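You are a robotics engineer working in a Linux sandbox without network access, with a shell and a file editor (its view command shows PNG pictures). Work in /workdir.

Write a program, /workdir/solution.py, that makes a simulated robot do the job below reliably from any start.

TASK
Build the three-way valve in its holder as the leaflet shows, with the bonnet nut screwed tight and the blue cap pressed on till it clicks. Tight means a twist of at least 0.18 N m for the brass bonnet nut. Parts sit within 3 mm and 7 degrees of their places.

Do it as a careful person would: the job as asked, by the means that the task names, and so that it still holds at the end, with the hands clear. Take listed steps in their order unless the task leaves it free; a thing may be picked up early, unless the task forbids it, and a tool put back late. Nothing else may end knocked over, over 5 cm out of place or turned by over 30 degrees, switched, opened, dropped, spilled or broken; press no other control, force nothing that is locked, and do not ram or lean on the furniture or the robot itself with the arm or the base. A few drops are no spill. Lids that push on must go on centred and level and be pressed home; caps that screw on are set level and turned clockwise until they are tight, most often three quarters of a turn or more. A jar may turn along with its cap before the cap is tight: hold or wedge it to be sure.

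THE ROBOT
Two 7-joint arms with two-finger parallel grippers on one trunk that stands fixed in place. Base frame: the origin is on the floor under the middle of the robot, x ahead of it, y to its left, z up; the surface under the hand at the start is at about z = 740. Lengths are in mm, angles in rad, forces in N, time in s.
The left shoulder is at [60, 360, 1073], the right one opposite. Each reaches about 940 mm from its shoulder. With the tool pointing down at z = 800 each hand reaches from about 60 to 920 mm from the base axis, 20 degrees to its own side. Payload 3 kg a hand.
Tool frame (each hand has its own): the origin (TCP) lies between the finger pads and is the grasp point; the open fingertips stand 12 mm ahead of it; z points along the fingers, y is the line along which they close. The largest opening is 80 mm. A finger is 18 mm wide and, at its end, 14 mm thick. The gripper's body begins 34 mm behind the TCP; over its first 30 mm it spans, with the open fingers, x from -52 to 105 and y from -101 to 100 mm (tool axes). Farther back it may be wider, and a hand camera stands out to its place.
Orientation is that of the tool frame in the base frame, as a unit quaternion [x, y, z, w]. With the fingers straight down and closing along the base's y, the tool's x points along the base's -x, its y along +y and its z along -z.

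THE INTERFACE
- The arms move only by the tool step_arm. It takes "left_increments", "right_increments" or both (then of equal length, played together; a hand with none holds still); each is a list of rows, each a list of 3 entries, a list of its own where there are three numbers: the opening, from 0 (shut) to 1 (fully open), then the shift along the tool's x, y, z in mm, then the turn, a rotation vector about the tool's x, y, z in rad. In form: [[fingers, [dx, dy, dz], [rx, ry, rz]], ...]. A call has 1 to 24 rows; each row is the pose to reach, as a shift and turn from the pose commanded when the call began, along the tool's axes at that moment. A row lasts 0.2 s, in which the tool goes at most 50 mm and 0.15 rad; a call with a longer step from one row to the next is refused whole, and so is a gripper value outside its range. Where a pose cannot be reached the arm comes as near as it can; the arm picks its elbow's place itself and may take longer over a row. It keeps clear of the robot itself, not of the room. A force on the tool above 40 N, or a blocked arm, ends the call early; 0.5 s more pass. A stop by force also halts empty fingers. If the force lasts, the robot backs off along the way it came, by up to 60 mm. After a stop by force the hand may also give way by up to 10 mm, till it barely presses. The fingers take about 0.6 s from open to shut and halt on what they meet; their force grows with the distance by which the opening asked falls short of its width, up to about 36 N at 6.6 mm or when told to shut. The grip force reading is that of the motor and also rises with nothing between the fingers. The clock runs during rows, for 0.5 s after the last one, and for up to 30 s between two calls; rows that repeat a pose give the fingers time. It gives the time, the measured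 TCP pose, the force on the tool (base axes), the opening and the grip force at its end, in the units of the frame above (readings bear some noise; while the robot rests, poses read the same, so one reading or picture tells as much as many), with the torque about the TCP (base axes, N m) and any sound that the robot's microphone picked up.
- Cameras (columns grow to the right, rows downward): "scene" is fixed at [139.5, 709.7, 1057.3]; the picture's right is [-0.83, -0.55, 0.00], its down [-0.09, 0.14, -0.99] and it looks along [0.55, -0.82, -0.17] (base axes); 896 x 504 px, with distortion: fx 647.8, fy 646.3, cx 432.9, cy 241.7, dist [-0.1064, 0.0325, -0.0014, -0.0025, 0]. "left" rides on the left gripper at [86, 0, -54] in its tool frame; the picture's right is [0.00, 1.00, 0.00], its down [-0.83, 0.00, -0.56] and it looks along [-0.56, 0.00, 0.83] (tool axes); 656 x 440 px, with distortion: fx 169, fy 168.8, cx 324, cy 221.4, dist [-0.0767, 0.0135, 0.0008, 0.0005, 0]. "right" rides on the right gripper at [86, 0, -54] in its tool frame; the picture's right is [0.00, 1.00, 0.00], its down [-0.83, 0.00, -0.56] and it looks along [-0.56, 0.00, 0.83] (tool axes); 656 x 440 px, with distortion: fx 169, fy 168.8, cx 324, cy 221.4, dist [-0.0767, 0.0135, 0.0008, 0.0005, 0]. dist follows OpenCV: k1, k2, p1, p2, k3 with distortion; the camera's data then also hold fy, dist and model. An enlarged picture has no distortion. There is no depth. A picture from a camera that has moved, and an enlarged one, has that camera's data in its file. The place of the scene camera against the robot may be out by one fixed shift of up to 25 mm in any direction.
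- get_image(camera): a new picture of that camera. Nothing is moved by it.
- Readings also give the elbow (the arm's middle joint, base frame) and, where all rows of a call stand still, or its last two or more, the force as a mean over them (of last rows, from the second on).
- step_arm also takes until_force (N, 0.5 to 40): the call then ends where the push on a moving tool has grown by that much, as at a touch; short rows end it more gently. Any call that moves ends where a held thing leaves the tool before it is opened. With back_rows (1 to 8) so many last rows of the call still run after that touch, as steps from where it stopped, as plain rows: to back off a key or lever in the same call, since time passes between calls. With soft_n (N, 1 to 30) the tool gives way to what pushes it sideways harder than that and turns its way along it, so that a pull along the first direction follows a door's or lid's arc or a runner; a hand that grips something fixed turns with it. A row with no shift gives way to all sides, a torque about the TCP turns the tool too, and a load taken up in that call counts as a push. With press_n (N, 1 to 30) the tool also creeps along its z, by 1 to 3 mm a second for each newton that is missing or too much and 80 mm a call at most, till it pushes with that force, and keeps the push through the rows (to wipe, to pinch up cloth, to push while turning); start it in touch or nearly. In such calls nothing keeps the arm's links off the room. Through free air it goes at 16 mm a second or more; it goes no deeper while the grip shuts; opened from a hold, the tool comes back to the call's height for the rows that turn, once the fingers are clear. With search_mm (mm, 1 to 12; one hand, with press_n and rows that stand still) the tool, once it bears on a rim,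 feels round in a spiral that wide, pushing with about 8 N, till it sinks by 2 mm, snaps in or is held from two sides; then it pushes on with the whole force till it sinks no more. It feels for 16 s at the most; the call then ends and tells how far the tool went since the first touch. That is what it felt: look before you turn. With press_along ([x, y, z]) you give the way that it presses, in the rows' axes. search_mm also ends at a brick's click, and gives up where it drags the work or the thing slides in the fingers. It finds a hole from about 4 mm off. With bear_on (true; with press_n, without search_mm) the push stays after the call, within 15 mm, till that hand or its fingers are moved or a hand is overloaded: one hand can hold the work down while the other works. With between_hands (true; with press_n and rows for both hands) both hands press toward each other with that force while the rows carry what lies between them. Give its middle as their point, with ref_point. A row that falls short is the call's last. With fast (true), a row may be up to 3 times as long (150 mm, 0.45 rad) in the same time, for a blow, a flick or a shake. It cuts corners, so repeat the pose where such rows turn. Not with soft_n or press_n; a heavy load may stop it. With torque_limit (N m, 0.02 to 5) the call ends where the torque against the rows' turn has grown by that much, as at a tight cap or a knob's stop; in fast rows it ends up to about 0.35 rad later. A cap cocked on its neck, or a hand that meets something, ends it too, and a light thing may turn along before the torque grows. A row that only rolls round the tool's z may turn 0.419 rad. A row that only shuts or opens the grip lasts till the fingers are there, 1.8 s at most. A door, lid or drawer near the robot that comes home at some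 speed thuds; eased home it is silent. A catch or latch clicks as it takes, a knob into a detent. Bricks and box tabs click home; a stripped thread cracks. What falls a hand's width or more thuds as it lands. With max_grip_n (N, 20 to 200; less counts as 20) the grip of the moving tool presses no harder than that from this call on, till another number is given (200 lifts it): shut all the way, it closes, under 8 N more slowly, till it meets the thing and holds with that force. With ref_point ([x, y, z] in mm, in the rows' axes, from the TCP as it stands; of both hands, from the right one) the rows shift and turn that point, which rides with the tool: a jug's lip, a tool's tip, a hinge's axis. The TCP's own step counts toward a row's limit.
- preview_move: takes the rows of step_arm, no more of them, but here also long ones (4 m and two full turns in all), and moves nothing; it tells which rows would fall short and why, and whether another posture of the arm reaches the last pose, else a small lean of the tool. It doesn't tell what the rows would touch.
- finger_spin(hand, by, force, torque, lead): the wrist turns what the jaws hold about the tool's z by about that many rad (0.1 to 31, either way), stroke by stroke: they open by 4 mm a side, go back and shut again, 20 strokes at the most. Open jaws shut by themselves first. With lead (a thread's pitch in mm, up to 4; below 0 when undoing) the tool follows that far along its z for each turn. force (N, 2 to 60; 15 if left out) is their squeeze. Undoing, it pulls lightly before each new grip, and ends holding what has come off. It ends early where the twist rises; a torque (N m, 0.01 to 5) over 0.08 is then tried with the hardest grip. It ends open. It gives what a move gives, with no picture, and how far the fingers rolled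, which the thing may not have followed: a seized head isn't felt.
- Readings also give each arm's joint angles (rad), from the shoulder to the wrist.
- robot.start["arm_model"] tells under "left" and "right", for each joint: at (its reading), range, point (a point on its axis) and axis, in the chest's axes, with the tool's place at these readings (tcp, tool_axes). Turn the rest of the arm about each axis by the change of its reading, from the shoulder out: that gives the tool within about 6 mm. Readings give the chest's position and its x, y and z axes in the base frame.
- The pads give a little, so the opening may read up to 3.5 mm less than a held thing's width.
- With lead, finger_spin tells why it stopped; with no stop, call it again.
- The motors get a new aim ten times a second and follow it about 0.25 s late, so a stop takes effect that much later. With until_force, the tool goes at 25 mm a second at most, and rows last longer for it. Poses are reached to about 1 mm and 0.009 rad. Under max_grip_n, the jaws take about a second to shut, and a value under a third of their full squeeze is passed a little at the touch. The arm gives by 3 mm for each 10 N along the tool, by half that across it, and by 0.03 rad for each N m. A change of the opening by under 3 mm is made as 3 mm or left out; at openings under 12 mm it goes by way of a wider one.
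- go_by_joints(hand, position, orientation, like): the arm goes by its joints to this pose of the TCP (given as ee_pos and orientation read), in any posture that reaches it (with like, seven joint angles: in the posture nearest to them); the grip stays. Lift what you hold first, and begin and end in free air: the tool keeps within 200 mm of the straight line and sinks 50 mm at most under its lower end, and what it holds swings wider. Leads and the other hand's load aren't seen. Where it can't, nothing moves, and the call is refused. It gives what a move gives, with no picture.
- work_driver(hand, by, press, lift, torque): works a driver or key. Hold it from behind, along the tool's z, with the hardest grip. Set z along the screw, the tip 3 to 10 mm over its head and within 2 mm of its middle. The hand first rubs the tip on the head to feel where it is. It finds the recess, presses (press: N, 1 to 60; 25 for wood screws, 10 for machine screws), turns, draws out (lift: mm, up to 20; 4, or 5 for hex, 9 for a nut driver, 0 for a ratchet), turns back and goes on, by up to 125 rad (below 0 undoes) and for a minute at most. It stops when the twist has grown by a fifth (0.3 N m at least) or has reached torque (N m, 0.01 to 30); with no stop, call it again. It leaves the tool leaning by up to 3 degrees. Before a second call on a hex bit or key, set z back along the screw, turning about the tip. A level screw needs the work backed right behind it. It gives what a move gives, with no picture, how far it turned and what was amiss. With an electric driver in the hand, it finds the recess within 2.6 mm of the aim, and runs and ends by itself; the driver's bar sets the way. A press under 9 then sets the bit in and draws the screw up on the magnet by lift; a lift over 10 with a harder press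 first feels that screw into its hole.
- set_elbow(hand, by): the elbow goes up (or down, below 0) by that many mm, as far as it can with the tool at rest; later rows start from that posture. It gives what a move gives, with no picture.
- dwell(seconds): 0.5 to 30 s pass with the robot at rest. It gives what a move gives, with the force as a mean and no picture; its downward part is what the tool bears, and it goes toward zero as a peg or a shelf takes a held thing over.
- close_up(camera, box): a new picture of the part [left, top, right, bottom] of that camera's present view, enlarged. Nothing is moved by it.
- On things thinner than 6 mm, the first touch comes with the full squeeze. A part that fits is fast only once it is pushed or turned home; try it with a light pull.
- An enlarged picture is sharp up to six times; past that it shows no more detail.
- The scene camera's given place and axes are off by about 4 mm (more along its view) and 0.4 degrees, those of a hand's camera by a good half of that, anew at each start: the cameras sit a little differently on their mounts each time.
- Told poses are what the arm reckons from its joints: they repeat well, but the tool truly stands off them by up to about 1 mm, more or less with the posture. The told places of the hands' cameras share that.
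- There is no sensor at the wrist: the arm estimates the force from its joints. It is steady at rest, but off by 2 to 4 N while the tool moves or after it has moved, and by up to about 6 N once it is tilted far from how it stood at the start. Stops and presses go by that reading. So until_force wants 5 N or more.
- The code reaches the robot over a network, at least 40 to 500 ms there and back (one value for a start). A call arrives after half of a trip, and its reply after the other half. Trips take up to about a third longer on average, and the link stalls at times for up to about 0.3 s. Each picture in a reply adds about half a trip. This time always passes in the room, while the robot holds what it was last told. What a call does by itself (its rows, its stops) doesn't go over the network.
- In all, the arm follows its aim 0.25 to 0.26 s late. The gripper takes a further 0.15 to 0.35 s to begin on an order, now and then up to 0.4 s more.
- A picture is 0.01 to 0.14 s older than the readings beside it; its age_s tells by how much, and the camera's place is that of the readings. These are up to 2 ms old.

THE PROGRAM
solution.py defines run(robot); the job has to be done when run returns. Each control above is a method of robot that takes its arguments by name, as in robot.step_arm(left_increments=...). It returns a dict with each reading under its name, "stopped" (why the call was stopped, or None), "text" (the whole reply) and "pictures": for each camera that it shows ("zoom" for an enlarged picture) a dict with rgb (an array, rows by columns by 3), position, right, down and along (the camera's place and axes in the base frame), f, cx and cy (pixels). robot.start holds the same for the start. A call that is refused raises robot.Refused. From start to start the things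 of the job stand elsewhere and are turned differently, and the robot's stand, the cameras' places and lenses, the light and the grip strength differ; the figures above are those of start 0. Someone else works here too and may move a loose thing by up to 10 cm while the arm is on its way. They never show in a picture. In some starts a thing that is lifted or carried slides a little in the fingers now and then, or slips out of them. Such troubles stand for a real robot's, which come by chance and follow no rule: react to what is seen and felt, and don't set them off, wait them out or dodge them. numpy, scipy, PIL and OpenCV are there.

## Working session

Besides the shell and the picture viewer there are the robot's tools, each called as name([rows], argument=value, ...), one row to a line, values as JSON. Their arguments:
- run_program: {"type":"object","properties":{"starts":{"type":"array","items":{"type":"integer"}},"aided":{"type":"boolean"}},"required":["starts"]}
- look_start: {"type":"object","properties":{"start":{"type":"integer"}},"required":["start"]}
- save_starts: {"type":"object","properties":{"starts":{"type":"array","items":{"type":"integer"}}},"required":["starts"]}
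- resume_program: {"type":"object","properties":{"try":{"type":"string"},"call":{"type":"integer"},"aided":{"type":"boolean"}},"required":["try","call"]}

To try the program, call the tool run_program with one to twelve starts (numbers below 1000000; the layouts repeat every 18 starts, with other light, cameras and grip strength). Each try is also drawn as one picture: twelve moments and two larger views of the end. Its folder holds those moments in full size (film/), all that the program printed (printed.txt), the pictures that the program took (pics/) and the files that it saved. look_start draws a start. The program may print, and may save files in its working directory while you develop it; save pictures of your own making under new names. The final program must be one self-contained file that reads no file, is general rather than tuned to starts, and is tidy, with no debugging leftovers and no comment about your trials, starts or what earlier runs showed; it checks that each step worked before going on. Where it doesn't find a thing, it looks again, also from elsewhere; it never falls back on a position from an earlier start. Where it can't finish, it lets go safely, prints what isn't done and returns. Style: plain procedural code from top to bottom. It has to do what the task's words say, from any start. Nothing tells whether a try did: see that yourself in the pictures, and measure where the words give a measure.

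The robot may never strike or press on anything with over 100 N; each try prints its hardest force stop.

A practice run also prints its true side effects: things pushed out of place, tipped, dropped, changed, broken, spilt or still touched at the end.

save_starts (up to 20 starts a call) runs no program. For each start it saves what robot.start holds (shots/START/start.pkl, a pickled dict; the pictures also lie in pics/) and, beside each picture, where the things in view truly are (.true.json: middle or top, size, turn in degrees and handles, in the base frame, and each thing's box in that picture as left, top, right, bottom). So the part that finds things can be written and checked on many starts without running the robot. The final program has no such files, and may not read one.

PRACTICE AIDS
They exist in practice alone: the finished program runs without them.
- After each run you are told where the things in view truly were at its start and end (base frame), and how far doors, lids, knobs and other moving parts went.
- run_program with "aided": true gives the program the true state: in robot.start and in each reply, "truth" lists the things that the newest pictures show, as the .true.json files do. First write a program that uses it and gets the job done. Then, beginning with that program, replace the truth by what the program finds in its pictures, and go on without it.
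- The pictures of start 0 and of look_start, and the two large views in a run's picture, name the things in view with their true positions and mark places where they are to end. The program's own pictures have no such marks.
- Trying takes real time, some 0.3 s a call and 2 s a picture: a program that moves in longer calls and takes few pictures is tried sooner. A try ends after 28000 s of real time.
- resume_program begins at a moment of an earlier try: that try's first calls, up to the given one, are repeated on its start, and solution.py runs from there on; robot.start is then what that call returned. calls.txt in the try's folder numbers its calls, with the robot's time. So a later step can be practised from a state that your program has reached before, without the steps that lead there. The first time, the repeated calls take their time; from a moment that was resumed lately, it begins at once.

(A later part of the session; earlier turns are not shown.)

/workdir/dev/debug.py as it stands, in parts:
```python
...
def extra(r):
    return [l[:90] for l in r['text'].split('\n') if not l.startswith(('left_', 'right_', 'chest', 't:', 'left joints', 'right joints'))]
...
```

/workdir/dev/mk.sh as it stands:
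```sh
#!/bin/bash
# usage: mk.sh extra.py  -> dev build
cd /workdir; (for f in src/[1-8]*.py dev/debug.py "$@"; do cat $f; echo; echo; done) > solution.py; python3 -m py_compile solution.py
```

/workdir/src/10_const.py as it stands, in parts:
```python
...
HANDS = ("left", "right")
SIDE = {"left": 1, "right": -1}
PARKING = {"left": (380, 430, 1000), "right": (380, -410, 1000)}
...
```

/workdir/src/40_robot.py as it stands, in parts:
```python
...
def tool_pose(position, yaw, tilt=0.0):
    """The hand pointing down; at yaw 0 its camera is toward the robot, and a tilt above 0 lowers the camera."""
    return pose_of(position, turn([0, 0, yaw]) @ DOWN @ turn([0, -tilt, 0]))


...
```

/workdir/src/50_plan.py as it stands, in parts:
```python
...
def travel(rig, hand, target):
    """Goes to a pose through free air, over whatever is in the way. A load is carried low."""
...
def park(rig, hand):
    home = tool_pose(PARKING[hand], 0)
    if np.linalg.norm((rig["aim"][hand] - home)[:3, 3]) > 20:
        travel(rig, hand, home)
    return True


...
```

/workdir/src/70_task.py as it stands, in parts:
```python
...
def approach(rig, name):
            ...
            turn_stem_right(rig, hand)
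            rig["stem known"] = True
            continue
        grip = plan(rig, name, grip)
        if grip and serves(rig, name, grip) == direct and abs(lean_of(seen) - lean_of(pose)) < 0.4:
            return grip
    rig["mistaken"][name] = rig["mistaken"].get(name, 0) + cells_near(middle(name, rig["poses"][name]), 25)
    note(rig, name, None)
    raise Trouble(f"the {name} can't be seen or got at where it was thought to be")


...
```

```bash
cd /workdir; for s in 1 3; do echo == $s; grep -v -E "^=|^    [a-z]+ \(|^calib|bores|elbow|rests|J5" runs/028_start$s/printed.txt | sed "s/'stopped in row [0-9]* ([a-z]* hand): //; s/{'until_force': \([0-9]*\)}/u\1/; s/can't be seen or got at where it was thought to be/NOT SEEN/" | cut -c1-150 | head -150; done
```

```text
== 1
survey stem [512.8 194.1 740. ] yaw 10.2 lean 0.0 0.63
t96 body left direct tilt 0 yaw -40 table [622.5 164.3 740.4] yaw -7.2 lean 0.0 0.74
  t140 l  [531.4, 81.0, 869.5] F [1.7, 1.8, -1.4] w 79.4 ['heard: thud']
NOTE dropped body from [532.  81. 869.] -0.88
survey body [626.6 -38.1 783.4] yaw 80.8 lean 134.3 0.4
survey stem [771.4 117.4 740. ] yaw -3.9 lean 0.0 0.63
survey nut [622.1 -55.8 761.9] yaw 90.0 lean 180.0 0.66
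  valve [699.3  22.1 739.8] yaw -90.1 lean 0.0 0.89
  on valve body [0.8 1.6 8.4] yaw 0.0 lean 0.1 [0.21, 0.19, 0.21, 0.17, 0.19, 0.18]
survey body [671.  -25.4 783.4] yaw -76.0 lean 134.0 0.53
survey stem [772.3 119.5 740.1] yaw 10.7 lean 0.0 0.64
survey packing [519.4 193.3 740. ] yaw 0.0 lean 0.0 0.66
t276 body left FETCH tilt 0 yaw -78 table [695.4  -3.7 755.8] yaw 88.5 lean 92.3 0.59
Mishap: the body NOT SEEN.
survey body [621.6 -38.5 783.4] yaw 100.0 lean 132.3 0.38
survey stem [771.2 117.6 740. ] yaw -4.9 lean 0.0 0.63
  valve [699.4  22.  739.7] yaw -90.1 lean 0.0 0.89
  on valve body [0.9 1.4 8.7] yaw -0.0 lean 0.1 [0.19, 0.2, 0.21, 0.17, 0.18, 0.18]
survey body [645.7 -58.9 777.6] yaw -138.2 lean 123.2 0.4
survey stem [772.2 119.2 740. ] yaw -1.6 lean 0.0 0.65
  valve [700.5  19.5 739.2] yaw -90.0 lean 0.0 0.84
  on valve body [ 0.  -0.   9.2] yaw 0.4 lean 0.1 [0.18, 0.21, 0.22, 0.19, 0.19, 0.19]
survey body [676.6   2.5 777.6] yaw -77.8 lean 121.0 0.56
t507 body right FETCH tilt 8 yaw 33 table [694.4  13.7 777.5] yaw -54.0 lean 121.3 0.63
  WIDTH body 0.0 23.6
Mishap: the fingers didn't close on the body.
survey body [556.6  24.9 783.4] yaw 65.2 lean 134.2 0.32
survey stem [771.3 118.  740.1] yaw -0.8 lean 0.0 0.63
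survey nut [562.6  23.9 762.2] yaw 180.0 lean 180.0 0.66
  valve [700.4  19.4 739.3] yaw -90.0 lean 0.0 0.78
  on valve body [-0.1  0.2 10.2] yaw -0.5 lean 0.3 [0.21, 0.22, 0.24, 0.21, 0.18, 0.18]
survey body [665.9 -22.5 783.4] yaw -103.0 lean 132.2 0.53
survey stem [772.4 119.6 740. ] yaw -2.0 lean 0.0 0.64
t679 body right FETCH tilt 0 yaw 82 table [672.3  -3.6 782.9] yaw 94.4 lean 133.5 0.62
  WIDTH body 0.0 23.6
Mishap: the fingers didn't close on the body.
survey body [556.7  24.5 783.3] yaw 55.7 lean 134.4 0.32
survey stem [771.3 117.7 740. ] yaw -3.1 lean 0.0 0.63
survey nut [562.6  23.6 762. ] yaw -90.0 lean 180.0 0.64
  valve [700.4  19.4 739.3] yaw -90.0 lean 0.0 0.78
  on valve body [-0.1  1.4  8.4] yaw 0.3 lean 0.2 [0.21, 0.23, 0.23, 0.22, 0.18, 0.17]
survey body [666.  -22.5 783.4] yaw -102.1 lean 132.6 0.52
survey stem [772.2 119.3 740.1] yaw -2.9 lean 0.0 0.64
survey packing [519.6 193.3 740. ] yaw 0.0 lean 0.0 0.66
t850 body right FETCH tilt 0 yaw 82 table [672.2  -3.6 783.1] yaw 94.5 lean 132.9 0.64
  WIDTH body 0.0 23.6
Mishap: the fingers didn't close on the body.
NOTE FAILED body t890
survey body [577.7  30.2 777.7] yaw -99.8 lean 121.9 0.32
survey stem [513.1 194.1 740. ] yaw 9.8 lean 0.0 0.63
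survey nut [562.6  23.6 762.1] yaw -45.0 lean 180.0 0.65
  valve [700.4  19.5 739.5] yaw -90.0 lean 0.0 0.75
  on valve body [-1.5 -1.3 15. ] yaw 0.6 lean 0.0 [0.21, 0.21, 0.2, 0.22, 0.19, 0.17]
survey body [927.4  53.7 783.4] yaw 176.6 lean 132.0 0.6
survey stem [772.4 119.7 740. ] yaw 10.9 lean 0.0 0.66
survey packing [519.4 193.4 740.1] yaw 0.0 lean 0.0 0.66
t1029 body left FETCH tilt 40 yaw 176 table [927.1  74.5 783.3] yaw 90.4 lean 132.0 0.57
Mishap: the body NOT SEEN.
survey body [578.1  29.6 777.6] yaw -100.7 lean 121.9 0.32
survey stem [771.4 118.1 740.1] yaw -4.6 lean 0.0 0.63
survey nut [562.8  23.9 762.2] yaw -166.0 lean 180.0 0.66
  valve [699.3  21.9 739.5] yaw -90.1 lean 0.0 0.89
  on valve body [ 0.6 -1.5  2.7] yaw -0.3 lean 0.2 [0.2, 0.2, 0.19, 0.19, 0.17, 0.18]
survey body [925.1  69.2 790.5] yaw -26.6 lean 180.0 0.59
survey stem [772.2 119.3 740. ] yaw 11.4 lean 0.0 0.65
Mishap: the body NOT SEEN.
t1195 stem left direct tilt 0 yaw 11 table [773.5 115.8 740.3] yaw -6.6 lean 0.0 0.74
t1212 stem left direct tilt 0 yaw -7 table [773.3 115.7 740.3] yaw 81.3 lean 0.0 0.72
NOTE dropped stem from [597. 157. 868.] -0.85
survey body [557.1  24.5 783.3] yaw 62.2 lean 134.8 0.32
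survey stem [512.9 194.1 740. ] yaw 10.0 lean 0.0 0.62
survey nut [562.8  23.7 762.1] yaw 90.0 lean 180.0 0.65
  t1294 r  [400.6, -370.6, 999.5] F [0.2, -0.1, -0.9] w 80.2 ['the right forearm leant on something, up to 32 N', 'stops so far: 1', the arm was block
Mishap: the right arm was stopped on its way (stopped in row 9 (right hand): the arm was blocked; the commanded pose is now the measured one).
  t1296 r  [391.4, -385.6, 997.4] F [-0.4, -0.2, -1.5] w 80.2 ['the right forearm leant on something, up to 57 N', 'hardest press of base, trunk or ar
Mishap: the right arm was stopped on its way (stopped in row 3 (right hand): the arm was blocked (forearm on something outside); the commanded pose is
  t1298 r  [380.1, -411.2, 999.8] F [-0.1, 0.6, -1.7] w 80.2 ['hardest press of base, trunk or arm so far: 53 N', 'stops so far: 2']
  t1302 l  [585.9, 206.5, 863.6] F [1.3, -0.7, 0.0] w 80.2 ['hardest press of base, trunk or arm so far: 53 N', 'stops so far: 2']
  t1305 l  [512.6, 194.2, 853.3] F [2.9, 0.4, 0.7] w 80.2 ['hardest press of base, trunk or arm so far: 53 N', 'stops so far: 2']
t1305 stem left direct tilt 0 yaw 10 table [510.6 192.4 740. ] yaw 29.7 lean 0.0 0.48
Mishap: the stem NOT SEEN.
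  t1314 l  [750.1, 211.7, 1029.6] F [1.3, -1.3, -0.9] w 80.2 ['hardest press of base, trunk or arm so far: 53 N', 'stops so far: 2']
  t1320 l  [480.2, 210.9, 998.3] F [1.1, 0.2, -1.1] w 80.2 ['hardest press of base, trunk or arm so far: 53 N', 'stops so far: 2']
  t1325 l  [378.2, 429.3, 999.7] F [2.6, -0.4, -0.5] w 80.2 ['hardest press of base, trunk or arm so far: 53 N', 'stops so far: 2']
  t1330 r  [750.3, -210.9, 1029.5] F [-0.4, -1.0, -1.5] w 80.2 ['hardest press of base, trunk or arm so far: 53 N', 'stops so far: 2']
  t1335 r  [480.3, -211.5, 999.8] F [-0.1, -0.6, -1.2] w 80.2 ['hardest press of base, trunk or arm so far: 53 N', 'stops so far: 2']
survey body [557.4  24.6 783.3] yaw 56.3 lean 134.7 0.33
survey stem [512.8 194.1 740. ] yaw 60.2 lean 0.0 0.62
survey nut [563.7  23.8 761.9] yaw -26.6 lean 180.0 0.61
  t1369 r  [419.3, -330.4, 999.0] F [0.3, 0.8, -1.3] w 80.2 ['the right forearm leant on something, up to 49 N', 'hardest press of base, trunk or arm 
Mishap: the right arm was stopped on its way (stopped in row 7 (right hand): the arm was blocked (forearm on something outside); the commanded pose is
NOTE FAILED stem t1369
  t1372 r  [416.4, -334.0, 998.2] F [0.6, -0.1, -0.9] w 80.2 ['the right forearm leant on something, up to 50 N', 'hardest press of base, trunk or arm
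Mishap: the right arm was stopped on its way (stopped in row 2 (right hand): the arm was blocked (forearm on something outside); the commanded pose is
  t1374 r  [397.5, -373.0, 998.6] F [-0.2, 0.4, -0.6] w 80.2 ['the right forearm leant on something, up to 27 N', 'hardest press of base, trunk or arm
Mishap: the right arm was stopped on its way (stopped in row 4 (right hand): the arm was blocked (forearm on something outside); the commanded pose is
  t1380 r  [698.9, -43.2, 855.3] F [0.6, -1.1, -1.4] w 80.2 ['the right forearm leant on something, up to 17 N', 'hardest press of base, trunk or arm 
  t1382 r  [723.3, -15.3, 812.4] F [0.6, -1.1, -1.1] w 80.2 ['hardest press of base, trunk or arm so far: 53 N', 'stops so far: 5']
  t1384 r  [782.7, -17.2, 801.5] F [-0.2, 0.8, -0.6] w 80.2 ['right hand out of reach, approached as far as the arm can: row 4 (row 4: joint 1, 2 at i
Mishap: the right arm was stopped on its way (out of reach).
  t1387 r  [722.9, -16.7, 811.1] F [0.7, -0.3, -1.4] w 80.2 ['hardest press of base, trunk or arm so far: 53 N', 'stops so far: 5']
  t1389 r  [783.4, -17.9, 802.8] F [-0.1, 0.4, -1.4] w 80.2 ['right hand out of reach, approached as far as the arm can: row 4 (row 4: joint 1, 2 at i
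Mishap: the right arm was stopped on its way (out of reach).
  t1394 r  [565.4, -214.4, 905.9] F [-1.7, -1.6, -0.5] w 80.2 ['the right forearm leant on something, up to 52 N', 'hardest press of base, trunk or ar
Mishap: the right arm was stopped on its way (stopped in row 18 (right hand): the arm was blocked (forearm on something outside); the commanded pose i
  t1397 r  [556.4, -209.2, 911.1] F [-1.2, -1.7, -0.7] w 80.2 ['the right forearm leant on something, up to 53 N', 'hardest press of base, trunk or ar
Mishap: the right arm was stopped on its way (stopped in row 2 (right hand): the arm was blocked (forearm on something outside); the commanded pose is
  t1400 r  [616.8, -250.0, 877.4] F [-1.9, -0.5, -0.6] w 80.2 ['the right forearm leant on something, up to 23 N', 'hardest press of base, trunk or ar
Mishap: the right arm was stopped on its way (stopped in row 9 (right hand): the arm was blocked (forearm on something outside); the commanded pose is
  t1402 r  [631.9, -244.1, 869.4] F [0.2, -2.0, -0.4] w 80.2 ['the right forearm leant on something, up to 41 N', 'hardest press of base, trunk or arm
Mishap: the right arm was stopped on its way (stopped in row 4 (right hand): the arm was blocked (forearm on something outside); the commanded pose is
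  t1404 r  [623.5, -235.5, 874.1] F [-0.8, -2.2, -1.5] w 80.2 ['the right forearm leant on something, up to 60 N', 'hardest press of base, trunk or ar
Mishap: the right arm was stopped on its way (stopped in row 2 (right hand): the arm was blocked (forearm on something outside); the commanded pose is
  t1407 r  [615.6, -227.1, 879.6] F [0.0, -1.5, -0.8] w 80.2 ['the right forearm leant on something, up to 56 N', 'hardest press of base, trunk or arm
Mishap: the right arm was stopped on its way (stopped in row 2 (right hand): the arm was blocked (forearm on something outside); the commanded pose is
  t1409 r  [606.7, -218.3, 883.6] F [0.3, -1.7, -0.4] w 80.2 ['the right forearm leant on something, up to 62 N', 'hardest press of base, trunk or arm
Mishap: the right arm was stopped on its way (stopped in row 2 (right hand): the arm was blocked (forearm on something outside); the commanded pose is
  t1411 r  [598.4, -210.3, 887.8] F [-1.5, -1.7, -0.7] w 80.2 ['the right forearm leant on something, up to 59 N', 'hardest press of base, trunk or ar
Mishap: the right arm was stopped on its way (stopped in row 2 (right hand): the arm was blocked (forearm on something outside); the commanded pose is
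  t1413 r  [585.2, -198.7, 894.1] F [0.1, -1.0, -0.6] w 80.2 ['the right forearm leant on something, up to 201 N', 'hardest press of base, trunk or ar
Mishap: the right arm was stopped on its way (stopped in row 2 (right hand): the arm was blocked (forearm on something outside); the commanded pose is
The valve is built.
== 3
t85 body right direct tilt 0 yaw 42 table [540.6  -3.3 740.7] yaw -108.5 lean 0.0 0.76
NOTE dropped body from [ 661. -262.  860.] -0.71
survey body [ 484.8 -354.8  777.6] yaw 94.5 lean 121.7 0.85
t197 body right FETCH tilt 49 yaw -40 table [ 484.5 -353.8  778.9] yaw 95.7 lean 121.3 0.84
  held body [40.5 -0.  20.7] same [39.7  0.4 20.5] 0.59 slid [40.2  0.1 19.9] [ 0.1  0.5 -0.1] 0.71
  put down body tool [ 504. -391.  794.] yaw 81 tilt 50 part [ 502.4 -401.8  750.2] yaw -144.1 lean 22.7
  t241 r u5 [505.4, -391.6, 796.4] F [-0.2, -1.1, -2.6] w 27.0 [touch']
t252 body right direct tilt 0 yaw 10 table [ 507.2 -390.4  740.4] yaw -141.2 lean 0.0 0.84
NOTE recovered body t252
t265 body right direct tilt 0 yaw 9 table [ 507.3 -390.3  740.3] yaw -141.0 lean 0.0 0.82
NOTE dropped body from [512. -92. 877.] -1.1
survey body [ 554.6 -207.1  777.6] yaw -130.4 lean 120.7 0.85
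t357 body right FETCH tilt 25 yaw -59 table [ 554.3 -207.2  778.8] yaw -131.2 lean 121.4 0.86
  held body [-21.3   9.1  30.1] same [-20.7   8.8  30.2] 0.49 slid [-23.8   8.7  29.2] [ 0.  -4.1  0.8] 0.43
  put down body tool [ 509. -244.  814.] yaw 146 tilt 28 part [ 500.1 -248.6  778. ] yaw 13.5 lean 89.9
  t392 r u5 [509.2, -243.9, 814.9] F [-3.7, -1.8, -2.1] w 23.1 [touch']
t405 body right FETCH tilt 40 yaw 10 table [ 502.3 -248.2  783.5] yaw 7.2 lean 132.7 0.63
t440 body right FETCH tilt 49 yaw 12 table [ 502.  -246.7  783.8] yaw 7.8 lean 133.4 0.65
  WIDTH body 0.0 23.6
Mishap: the fingers didn't close on the body.
survey body [ 514.5 -245.9  790.5] yaw -0.0 lean 180.0 0.57
survey stem [798.2  56.  740. ] yaw 11.5 lean 0.0 0.65
survey gland [613.1   1.4 740.1] yaw 0.0 lean 0.0 0.64
t547 body right FETCH tilt 40 yaw 0 table [ 491.4 -245.5  740. ] yaw 99.8 lean 0.0 0.4
Mishap: the body NOT SEEN.
survey body [ 475.5 -259.7  777.6] yaw -152.5 lean 121.6 0.83
t644 body right FETCH tilt 49 yaw 73 table [ 475.2 -259.8  778.5] yaw -152.4 lean 121.6 0.83
  held body [40.8  0.  21.1] same [40.7  0.2 20.9] 0.64 slid [41.   0.1 20.6] [-0.2  0.3 -0. ] 0.68
  put down body tool [ 484. -210.  795.] yaw 103 tilt 50 part [ 486.5 -219.9  750.2] yaw -121.7 lean 22.3
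  t684 r u5 [485.1, -210.5, 796.5] F [-1.4, 0.6, -0.8] w 27.0 [touch']
t695 body right direct tilt 0 yaw 30 table [ 484.9 -208.1  740.5] yaw -123.5 lean 0.0 0.85
NOTE recovered body t695
t716 stem left FETCH tilt 20 yaw 0 table [799.2  53.2 740.1] yaw 5.8 lean 0.0 0.75
  held stem [20.3 -0.  65.8] same [19.1 -0.  65.7] 0.74 slid [19.9 -0.  64.2] [ 0.   1.  -0.3] 0.75
  put down stem tool [696.  50. 808.] yaw 6 tilt 20 part [700.1  50.  739.5] yaw 6.0 lean 0.1
  t740 l u5 [695.6, 49.8, 808.5] F [-0.3, -1.6, 0.7] w 6.3 [touch']
t748 stem left direct tilt 0 yaw 10 table [700.1  50.4 740.1] yaw 7.0 lean 0.0 0.79
t772 stem left direct tilt 0 yaw 7 table [699.8  50.3 740. ] yaw 5.0 lean 0.0 0.78
  t787 l  [498.0, -74.5, 895.5] F [0.1, -0.4, -1.1] w 80.1 ['heard: thud']
NOTE dropped stem from [498. -75. 895.] -0.84
survey stem [568.2 -57.9 749.6] yaw 13.0 lean 89.8 0.66
t858 stem left FETCH tilt 0 yaw -7 table [567.9 -57.3 749.8] yaw 13.4 lean 89.2 0.79
  held stem [11.8  0.   7.9] same [13.5 -0.2  8. ] 0.62 slid [10.5  0.1 11.2] [ 0.  24.9 -0.2] 0.35
  put down stem tool [461.  45. 758.] yaw -39 tilt 0 part [450.1  53.5 749.6] yaw -38.3 lean 89.3
  t878 l u5 [460.5, 44.7, 757.7] F [-1.1, -0.6, 1.8] w 18.3 [touch']
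t888 stem left FETCH tilt 40 yaw -40 table [449.4  53.8 749.7] yaw -37.8 lean 89.1 0.76
  held stem [26.6  0.  40.4] same [27.  -0.2 40.4] 0.65 slid [27.4 -0.2 40. ] [-0.  -0.   0.4] 0.68
  put down stem tool [481.  35. 788.] yaw -99 tilt 40 part [480.2  29.8 739.6] yaw -98.0 lean 0.4
  t918 l u5 [481.6, 34.4, 789.6] F [0.2, -1.7, 0.2] w 9.3 [touch']
t929 stem left direct tilt 0 yaw -0 table [481.1  29.5 740.1] yaw 1.5 lean 0.0 0.75
t955 stem left direct tilt 0 yaw 2 table [481.1  29.3 740. ] yaw 4.9 lean 0.0 0.78
NOTE recovered stem t955
t970 stem right direct tilt 0 yaw 5 table [480.   30.9 740.2] yaw 4.0 lean 0.0 0.82
NOTE dropped stem from [635.  90. 864.] 1.01
survey stem [618.9  98.2 749.6] yaw -155.3 lean 91.0 0.63
t1057 stem right FETCH tilt 40 yaw 160 table [618.6  98.6 749.6] yaw 158.5 lean 92.0 0.71
  held stem [31.9 -0.  34.7] same [31.7 -0.1 34.7] 0.57 slid [20.6 -0.1 44.6] [ 0.  -7.8  0.3] 0.5
  put down stem tool [573. 113. 786.] yaw -21 tilt 50 part [578.9 110.6 739.8] yaw -21.8 lean 1.8
  t1090 r u5 [573.5, 112.2, 788.3] F [-2.0, 1.1, 0.1] w 8.7 [touch']
t1108 stem left direct tilt 0 yaw -0 table [577.2 110.7 740.2] yaw 70.3 lean 0.0 0.78
t1132 stem left direct tilt 0 yaw -20 table [577.3 110.8 740.2] yaw 70.4 lean 0.0 0.77
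NOTE recovered stem t1132
  t1136 l  [665.8, -19.2, 851.3] F [-0.8, -1.0, -0.2] w 79.5 ['left hand out of reach, approached as far as the arm can: row 8 (row 8: joint 1 at its 
Mishap: the left arm was stopped on its way (out of reach).
  t1138 l  [666.6, -19.8, 851.0] F [-1.1, -0.6, -0.2] w 79.5 ['left hand out of reach, approached as far as the arm can: row 1 (row 1: joint 1 at its 
Mishap: the left arm was stopped on its way (out of reach).
t1154 nut right FETCH tilt 25 yaw -20 table [825.3 -72.3 740.5] yaw 9.6 lean 0.0 0.77
  held nut [ 5.2  0.  19.9] same [ 4.9 -0.1 19.8] 0.75 slid [10.4 -0.1 22.6] [-0.  20.2 -0. ] 0.46
  put down nut tool [ 778. -147.  760.] yaw -50 tilt 24 part [ 779.9 -149.9  740.3] yaw -20.4 lean 1.0
  t1178 r u5 [777.7, -148.2, 761.2] F [-2.5, -1.7, 0.1] w 33.6 [touch']
t1188 nut right direct tilt 0 yaw 30 table [ 779.5 -150.5  741.2] yaw 39.4 lean 0.0 0.91
t1197 nut right direct tilt 0 yaw 9 table [ 779.8 -150.5  740.8] yaw 39.4 lean 0.0 0.93
NOTE dropped nut from [489. -56. 824.] -0.67
survey stem [577.1 110.3 740.1] yaw 70.5 lean 0.0 0.65
t1282 nut left direct tilt 0 yaw -55 table [338.5 -88.  741.6] yaw 35.1 lean 0.0 0.86
NOTE recovered nut t1282
t1303 handle right direct tilt 0 yaw -6 table [729.5 -60.1 740.8] yaw 163.6 lean 0.0 0.88
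  t1319 r  [502.3, -5.5, 858.7] F [-1.7, -1.0, -0.4] w 79.8 ['heard: thud']
NOTE dropped handle from [502.  -3. 859.] -0.7
survey stem [577.2 110.2 740. ] yaw 70.3 lean 0.0 0.66
survey gland [613.2   1.2 740.1] yaw 0.0 lean 0.0 0.65
t1385 handle left direct tilt 0 yaw -43 table [428.4  35.2 740.5] yaw 136.5 lean 0.0 0.85
NOTE recovered handle t1385
t1402 cap right direct tilt 0 yaw 10 table [ 819.  -224.3  740.3] yaw 0.0 lean 0.0 0.98
NOTE dropped cap from [ 557. -226.  811.] -0.91
survey stem [577.1 110.6 740.1] yaw 73.2 lean 0.0 0.66
survey gland [613.    1.4 740.1] yaw 0.0 lean 0.0 0.66
survey cap [ 528. -155.  752.] yaw 90.0 lean 180.0 0.73
t1488 cap right FETCH tilt 32 yaw 10 table [ 527.8 -154.6  751.4] yaw 90.0 lean 180.0 0.87
  held cap [0.8 0.  6. ] same [ 0.5 -0.   5.9] 0.63 slid [ 0.3 -0.   5.6] [-0.   3.5  0. ] 0.64
  put down cap tool [514. -14. 759.] yaw 38 tilt 24 part [516.  -13.  752.9] yaw 46.7 lean 123.8
  t1509 r u5 [515.4, -15.2, 758.3] F [-0.8, 0.4, 0.1] w 17.1 [touch']
t1528 cap left FETCH tilt 34 yaw -140 table [531.2  -6.8 752.1] yaw 90.0 lean 180.0 0.69
t1538 cap left FETCH tilt 34 yaw -80 table [531.6  -6.2 752.4] yaw -90.0 lean 180.0 0.82
  held cap [-1.6 -0.   5.8] same [-2.3  0.1  5.8] 0.68 slid [-1.3  0.1  4.8] [-0.1 -2.1  0. ] 0.74
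  put down cap tool [442. 135. 756.] yaw -110 tilt 34 part [440. 130. 752.] yaw -34.0 lean 179.8
  t1561 l u5 [441.4, 134.0, 755.9] F [0.6, -1.0, 1.2] w 16.2 [touch']
t1582 cap right FETCH tilt 34 yaw -0 table [438.6 131.  752.5] yaw -90.0 lean 180.0 0.85
  held cap [-1.3  0.   5.3] same [-1.6 -0.   5.2] 0.81 slid [-1.2 -0.   4.9] [0.  0.1 0. ] 0.8
  put down cap tool [483. -53. 756.] yaw 130 tilt 30 part [480. -50. 752.] yaw -144.9 lean 179.7
  t1606 r u5 [483.0, -53.5, 756.8] F [0.0, -2.2, -0.2] w 17.1 [touch']
t1620 cap right FETCH tilt 49 yaw 20 table [477.7 -50.7 752.3] yaw -90.0 lean 180.0 0.84
  held cap [ 1.4 -0.   7.1] same [ 1.9 -0.   7.1] 0.64 slid [ 2.2 -0.   6.9] [ 0.  -0.4  0. ] 0.58
  put down cap tool [514. -14. 759.] yaw 37 tilt 24 part [515.4 -13.5 751.5] yaw 57.0 lean 107.2
  t1642 r u5 [515.2, -14.3, 758.9] F [-2.1, -1.5, -0.9] w 16.2 [touch']
t1661 cap left FETCH tilt 34 yaw -140 table [514.1 -18.8 749.3] yaw 39.6 lean 90.2 0.91
  held cap [-3.8 -0.  11.3] same [-3.5  0.  11.3] 0.3 slid [-4.1  0.  10.2] [ 0.   0.3 -0. ] 1.0
  put down cap tool [495. -34. 755.] yaw -140 tilt 52 part [499.7 -30.3 745.3] yaw 39.6 lean 3.8
  t1684 l u5 [494.7, -34.6, 754.7] F [-3.2, -0.8, 1.0] w 17.1 [touch']
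t1695 cap left direct tilt 0 yaw -40 table [497.6 -32.6 740.4] yaw -0.0 lean 0.0 0.98
NOTE recovered cap t1695
The valve is built.
```

```bash
cd /workdir; head -5 runs/028_start1/calls.txt | cut -c1-250; grep -E "J5|elbow" runs/028_start1/printed.txt | cut -c1-130 | head -30; cat > dev/x_post.py <<'E'
def J(rig, hand, what):
    r = rig['reading']; print(what, hand[0], r[hand + '_joint angles'], r[hand + '_elbow'], extra(r))
def build(rig):
    for k in range(5):
        for hand in HANDS:
            for x, z in ((750, 1030), (480, 1000)):
                o = (0, -60, 70)[k % 3]
                travel(rig, hand, tool_pose([x - abs(o), (210 + o) * SIDE[hand], z], 0)); J(rig, hand, 'survey%d' % x)
            park(rig, hand); J(rig, hand, 'park')
    for hand in HANDS:
        p = rig['aim'][hand]
        rig['reading'] = rig['robot'].set_elbow(hand=hand, by=200); J(rig, hand, 'elbow')
        t = rig['reading']['t']
        rig['reading'] = rig['robot'].go_by_joints(hand=hand, position=list(PARKING[hand]), orientation=[0, 1, 0, 0], like=[0.2 * SIDE[hand], -0.5, 0, 2.6, 0, 1.0, 0.2 * SIDE[hand]]); J(rig, hand, 'joints')
        print(rig['reading']['text'], rig['reading']['t'] - t)
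    print(rig['robot'].start['arm_model']['left'])
E
dev/mk.sh dev/x_post.py
```

```text
1 2.7 s step_arm
2 4.8 s step_arm
3 6.2 s step_arm
4 6.5 s close_up
5 8.6 s step_arm
  J5 right [2.81, -1.065, -2.082, 1.667, -1.489, 1.018, -1.614] [698.9, -43.2, 855.3]
  J5 right [2.859, -1.244, -2.079, 1.534, -1.644, 0.944, -1.827] [723.3, -15.3, 812.4]
  J5 right [2.859, -1.721, -1.625, 1.262, -2.061, 1.257, -2.079] [782.7, -17.2, 801.5]
  J5 right [2.745, -1.524, -1.794, 1.548, -1.923, 1.19, -1.88] [722.9, -16.7, 811.1]
  J5 right [2.859, -1.724, -1.618, 1.262, -2.068, 1.262, -2.079] [783.4, -17.9, 802.8]
  J5 right [2.162, -1.377, -1.532, 2.133, -1.454, 1.679, -0.319] [565.4, -214.4, 905.9]
  J5 right [2.159, -1.365, -1.522, 2.147, -1.424, 1.681, -0.241] [556.4, -209.2, 911.1]
  J5 right [2.159, -1.403, -1.618, 1.95, -1.375, 1.581, 0.463] [616.8, -250.0, 877.4]
  J5 right [2.192, -1.4, -1.649, 1.901, -1.367, 1.534, 0.677] [631.9, -244.1, 869.4]
  J5 right [2.187, -1.388, -1.641, 1.929, -1.358, 1.527, 0.707] [623.5, -235.5, 874.1]
  J5 right [2.185, -1.377, -1.632, 1.955, -1.347, 1.522, 0.73] [615.6, -227.1, 879.6]
  J5 right [2.183, -1.368, -1.625, 1.981, -1.339, 1.513, 0.756] [606.7, -218.3, 883.6]
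  J5 right [2.18, -1.358, -1.618, 2.007, -1.33, 1.506, 0.782] [598.4, -210.3, 887.8]
  J5 right [2.178, -1.347, -1.604, 2.044, -1.318, 1.499, 0.812] [585.2, -198.7, 894.1]
```

run_program(starts=[3])

```text
start 3: the program ran to its end; ended at 118 s after 34 calls; force stops 0; side effects: none; picture: runs/029_start3/film.png
truly, at the start (base frame, mm): green-marked valve body middle [530.0, -2.0, 765.0], turned -105.0 degrees; steel valve stem middle [799.0, 53.0, 778.0], turned 4.0 degrees; white packing ring middle [774.0, -1.0, 744.0], turned 164.0 degrees; black steel gland middle [612.0, 2.0, 746.0], turned 172.0 degrees; yellow dust ring middle [597.0, -355.0, 744.0], turned -137.0 degrees; red wing handle middle [730.0, -62.0, 748.0], turned -16.0 degrees; brass bonnet nut middle [826.0, -74.0, 751.0], turned -110.0 degrees; blue stem cap middle [820.0, -226.0, 746.0], turned -53.0 degrees; plug stand middle [700.0, 150.0, 747.0], turned -90.0 degrees
truly, at the end (base frame, mm): green-marked valve body middle [530.0, -2.0, 765.0], turned -105.0 degrees; steel valve stem middle [799.0, 53.0, 778.0], turned 4.0 degrees; white packing ring middle [774.0, -1.0, 744.0], turned 164.0 degrees; black steel gland middle [612.0, 2.0, 746.0], turned 172.0 degrees; yellow dust ring middle [597.0, -355.0, 744.0], turned -137.0 degrees; red wing handle middle [730.0, -62.0, 748.0], turned -16.0 degrees; brass bonnet nut middle [826.0, -74.0, 751.0], turned -110.0 degrees; blue stem cap middle [820.0, -226.0, 746.0], turned -53.0 degrees
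                                                                                                                                                                                                                                                                                                                                                                                                                                                                                                                                                                                                                                                                                                                                                                                                                                                                                                                                                                                                                                                                                                                                                                                                                                                                                                                                                                                                                                                                                                                                                                                                                                                                                                                                                                                                                                                                                                                                                                                                                                                                                                                                                                                                                                                                                                                                                                                                                                                                                                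                                                                                                  =
```

```bash
cd /workdir && cat runs/029_start3/printed.txt | head -120; ls src dev; wc -l src/*
```

```text
survey750 l [0.211, 0.531, 0.003, 1.422, -0.002, 1.187, 0.216] [286.0, 311.0, 1304.0] []
survey480 l [0.276, -0.209, 0.066, 2.501, 0.019, 0.848, 0.328] [73.0, 351.0, 1399.2] []
park l [0.0, -0.623, -0.229, 2.845, -0.168, 0.915, -0.084] [-59.1, 379.0, 1377.0] []
survey750 r [0.15, 0.531, 0.084, 1.426, -0.044, 1.187, 0.237] [287.1, -318.9, 1304.0] []
survey480 r [0.197, -0.209, 0.143, 2.501, 0.04, 0.848, 0.312] [72.1, -346.0, 1399.1] []
park r [-0.028, -0.628, -0.138, 2.857, -0.101, 0.913, -0.077] [-60.1, -368.2, 1376.8] []
survey750 l [0.29, 0.387, 0.038, 1.648, -0.016, 1.108, 0.332] [246.9, 300.8, 1335.0] []
survey480 l [0.429, -0.298, 0.099, 2.59, 0.038, 0.848, 0.497] [44.0, 358.0, 1399.0] []
park l [0.061, -0.632, -0.297, 2.841, -0.218, 0.922, -0.047] [-60.9, 392.0, 1375.2] []
survey750 r [0.229, 0.389, 0.108, 1.648, -0.044, 1.108, 0.349] [249.0, -306.9, 1334.2] []
survey480 r [0.325, -0.302, 0.204, 2.592, 0.082, 0.848, 0.466] [39.2, -350.0, 1398.8] []
park r [0.014, -0.635, -0.182, 2.857, -0.134, 0.916, -0.051] [-61.9, -377.1, 1376.0] []
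survey750 l [0.265, 0.269, -0.148, 1.826, 0.045, 1.051, 0.098] [220.1, 329.3, 1356.0] []
survey480 l [0.337, -0.492, -0.117, 2.759, -0.072, 0.873, 0.279] [-9.9, 395.0, 1390.1] []
park l [0.099, -0.641, -0.335, 2.841, -0.248, 0.929, -0.023] [-63.1, 400.0, 1373.1] []
survey750 r [0.175, 0.265, -0.051, 1.826, 0.016, 1.051, 0.117] [220.9, -335.8, 1356.0] []
survey480 r [0.248, -0.49, -0.024, 2.759, -0.014, 0.873, 0.236] [-13.1, -381.0, 1391.0] []
park r [0.051, -0.637, -0.222, 2.855, -0.166, 0.92, -0.028] [-62.0, -384.1, 1375.1] []
survey750 l [0.358, 0.538, -0.187, 1.421, 0.103, 1.192, 0.159] [282.1, 292.9, 1303.0] []
survey480 l [0.464, -0.209, -0.12, 2.501, -0.033, 0.846, 0.368] [76.8, 362.0, 1398.8] []
park l [0.161, -0.651, -0.4, 2.838, -0.297, 0.937, 0.016] [-64.0, 412.9, 1370.1] []
survey750 r [0.253, 0.531, -0.051, 1.426, 0.03, 1.187, 0.199] [284.9, -306.0, 1303.8] []
survey480 r [0.328, -0.208, 0.014, 2.501, 0.005, 0.848, 0.339] [73.9, -354.1, 1399.0] []
park r [0.096, -0.644, -0.271, 2.854, -0.202, 0.925, 0.002] [-62.9, -394.0, 1373.0] []
survey750 l [0.506, 0.393, -0.215, 1.648, 0.091, 1.11, 0.267] [239.9, 281.0, 1334.0] []
survey480 l [0.616, -0.297, -0.087, 2.592, -0.035, 0.846, 0.553] [52.9, 374.0, 1399.0] []
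park l [0.236, -0.674, -0.478, 2.834, -0.36, 0.955, 0.065] [-67.0, 429.9, 1366.0] []
survey750 r [0.36, 0.386, -0.044, 1.649, 0.019, 1.108, 0.311] [244.1, -295.2, 1335.1] []
survey480 r [0.504, -0.298, 0.023, 2.594, 0.01, 0.846, 0.52] [47.2, -364.8, 1398.9] []
park r [0.164, -0.656, -0.342, 2.85, -0.257, 0.935, 0.044] [-65.0, -409.0, 1371.0] []
elbow l [0.154, -0.651, -0.393, 2.838, -0.291, 0.937, 0.01] [-63.9, 411.1, 1371.0] ['left hand out of reach, approached as far as the arm can: row 1']
joints l [-0.007, -0.621, -0.222, 2.845, -0.162, 0.915, -0.089] [-58.9, 377.1, 1377.2] []
t: 114.8
left_ee_pos: [379.9, 429.8, 999.6]
left_orientation: [0.0, 1.0, 0.0, 0.0]
left_ft_force: [0.5, -1.0, -0.4]
left_moment: [0.16, 0.08, 0.03]
left_width: 80.1
left_gripper_force: 0.0
left_joint angles: [-0.007, -0.621, -0.222, 2.845, -0.162, 0.915, -0.089]
left_elbow: [-58.9, 377.1, 1377.2]
right_ee_pos: [379.7, -410.3, 999.8]
right_orientation: [0.0, 1.0, 0.0, 0.0]
right_ft_force: [0.2, 1.6, 0.1]
right_moment: [-0.2, -0.03, 0.09]
right_width: 80.1
right_gripper_force: 0.0
right_joint angles: [0.164, -0.656, -0.342, 2.85, -0.257, 0.935, 0.044]
right_elbow: [-65.0, -409.0, 1371.0]
chest position: [-0.0, 0.1, 1073.0]
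chest axes: [[1.0, 0.0, 0.0], [0.0, 1.0, 0.0], [0.0, 0.0, 1.0]] 1.2000000000000028
elbow r [0.033, -0.635, -0.204, 2.854, -0.152, 0.918, -0.038] [-62.0, -381.0, 1375.1] ['right hand out of reach, approached as far as the arm can: row 1']
joints r [-0.365, -0.637, 0.225, 2.854, 0.169, 0.922, -0.286] [-49.0, -299.0, 1375.1] []
t: 117.6
left_ee_pos: [379.9, 430.2, 999.8]
left_orientation: [0.0, 1.0, 0.0, 0.0]
left_ft_force: [0.2, -1.1, -0.5]
left_moment: [0.27, 0.11, 0.05]
left_width: 80.1
left_gripper_force: 0.0
left_joint angles: [-0.007, -0.623, -0.223, 2.845, -0.164, 0.915, -0.089]
left_elbow: [-58.9, 377.9, 1377.2]
right_ee_pos: [380.0, -410.0, 1000.0]
right_orientation: [0.0, 1.0, 0.001, 0.0]
right_ft_force: [-1.7, 1.4, -0.9]
right_moment: [-0.16, -0.24, 0.18]
right_width: 80.1
right_gripper_force: 0.1
right_joint angles: [-0.365, -0.637, 0.225, 2.854, 0.169, 0.922, -0.286]
right_elbow: [-49.0, -299.0, 1375.1]
chest position: [-0.0, 0.1, 1073.0]
chest axes: [[1.0, 0.0, 0.0], [0.0, 1.0, 0.0], [0.0, 0.0, 1.0]] 1.5999999999999943
{'at': [0.34278, -0.01239, 0.0843, 2.02633, 0.00105, 1.12731, 0.42621], 'range': [[-2.86234, 2.86234], [-1.72788, 1.72788], [-2.86234, 2.86234], [0.10472, 3.03687], [-2.86234, 2.86234], [-0.57596, 3.12414], [-3.64774, 2.07694]], 'point': [[60.0, 360.0, 0.0], [60.0, 360.0, 0.0], [56.3, 361.3, 316.0], [131.4, 327.2, 317.0], [479.4, 168.9, 226.9], [479.4, 168.9, 226.9], [559.5, 132.5, 119.9]], 'axis': [[0.0, 0.0, -1.0], [0.3361, 0.9418, 0.0], [0.0117, -0.0042, -0.9999], [0.4142, 0.9102, 0.001], [-0.8224, 0.3738, 0.4288], [0.4138, 0.9104, 0.0], [-0.0002, 0.0001, 1.0]], 'slides': [False, False, False, False, False, False, False], 'tcp': [559.5, 132.5, 19.9], 'tool_axes': [[-1.0, 0.0004, -0.0002], [0.0004, 1.0, -0.0001], [0.0002, -0.0001, -1.0]]}
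The valve is built.
=                                                                                                                                                                                                                                                                                                                                                                                                                                                                                                                                                                                                                                                                                                                                                                                                                                                                                                                                                                                                                                                                                                                                                                                                                                                                                                                                                                                                                                                                                                                                                                                                                                                                                                                                                                                                                                                                                                                                                                                                                                                                                                                                                                                                                                                                                                                                                                                                                                                                           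                                                                                                                                                                                                                             =
dev:
b1.py
b2.py
base.py
c1.py
cal.pkl
data.py
debug.py
dims.py
e1.py
e2.py
e3.py
e4.py
e5.py
e6.py
e7.py
ed.py
f1.py
f2.py
g1.py
g2.py
g3.py
g4.py
g5.py
h1.py
h2.py
h3.py
holders.pkl
k1.py
k2.py
k3.py
m1.py
mc.py
mk.sh
mont.py
o1.py
o2.py
p1.py
s1.py
sum.sh
t1.py
t2.py
t3.py
t4.py
t5.py
t6.py
t7.py
t8.py
t9.py
v.py
x1.py
x_drop.py
x_over.py
x_post.py
x_rec.py
x_tumble.py
xlib.py

src:
10_const.py
20_fit.py
25_models.py
30_find.py
40_robot.py
50_plan.py
60_look.py
70_task.py
  102 src/10_const.py
  282 src/20_fit.py
   71 src/25_models.py
  139 src/30_find.py
  200 src/40_robot.py
  202 src/50_plan.py
  170 src/60_look.py
  405 src/70_task.py
 1571 total
```

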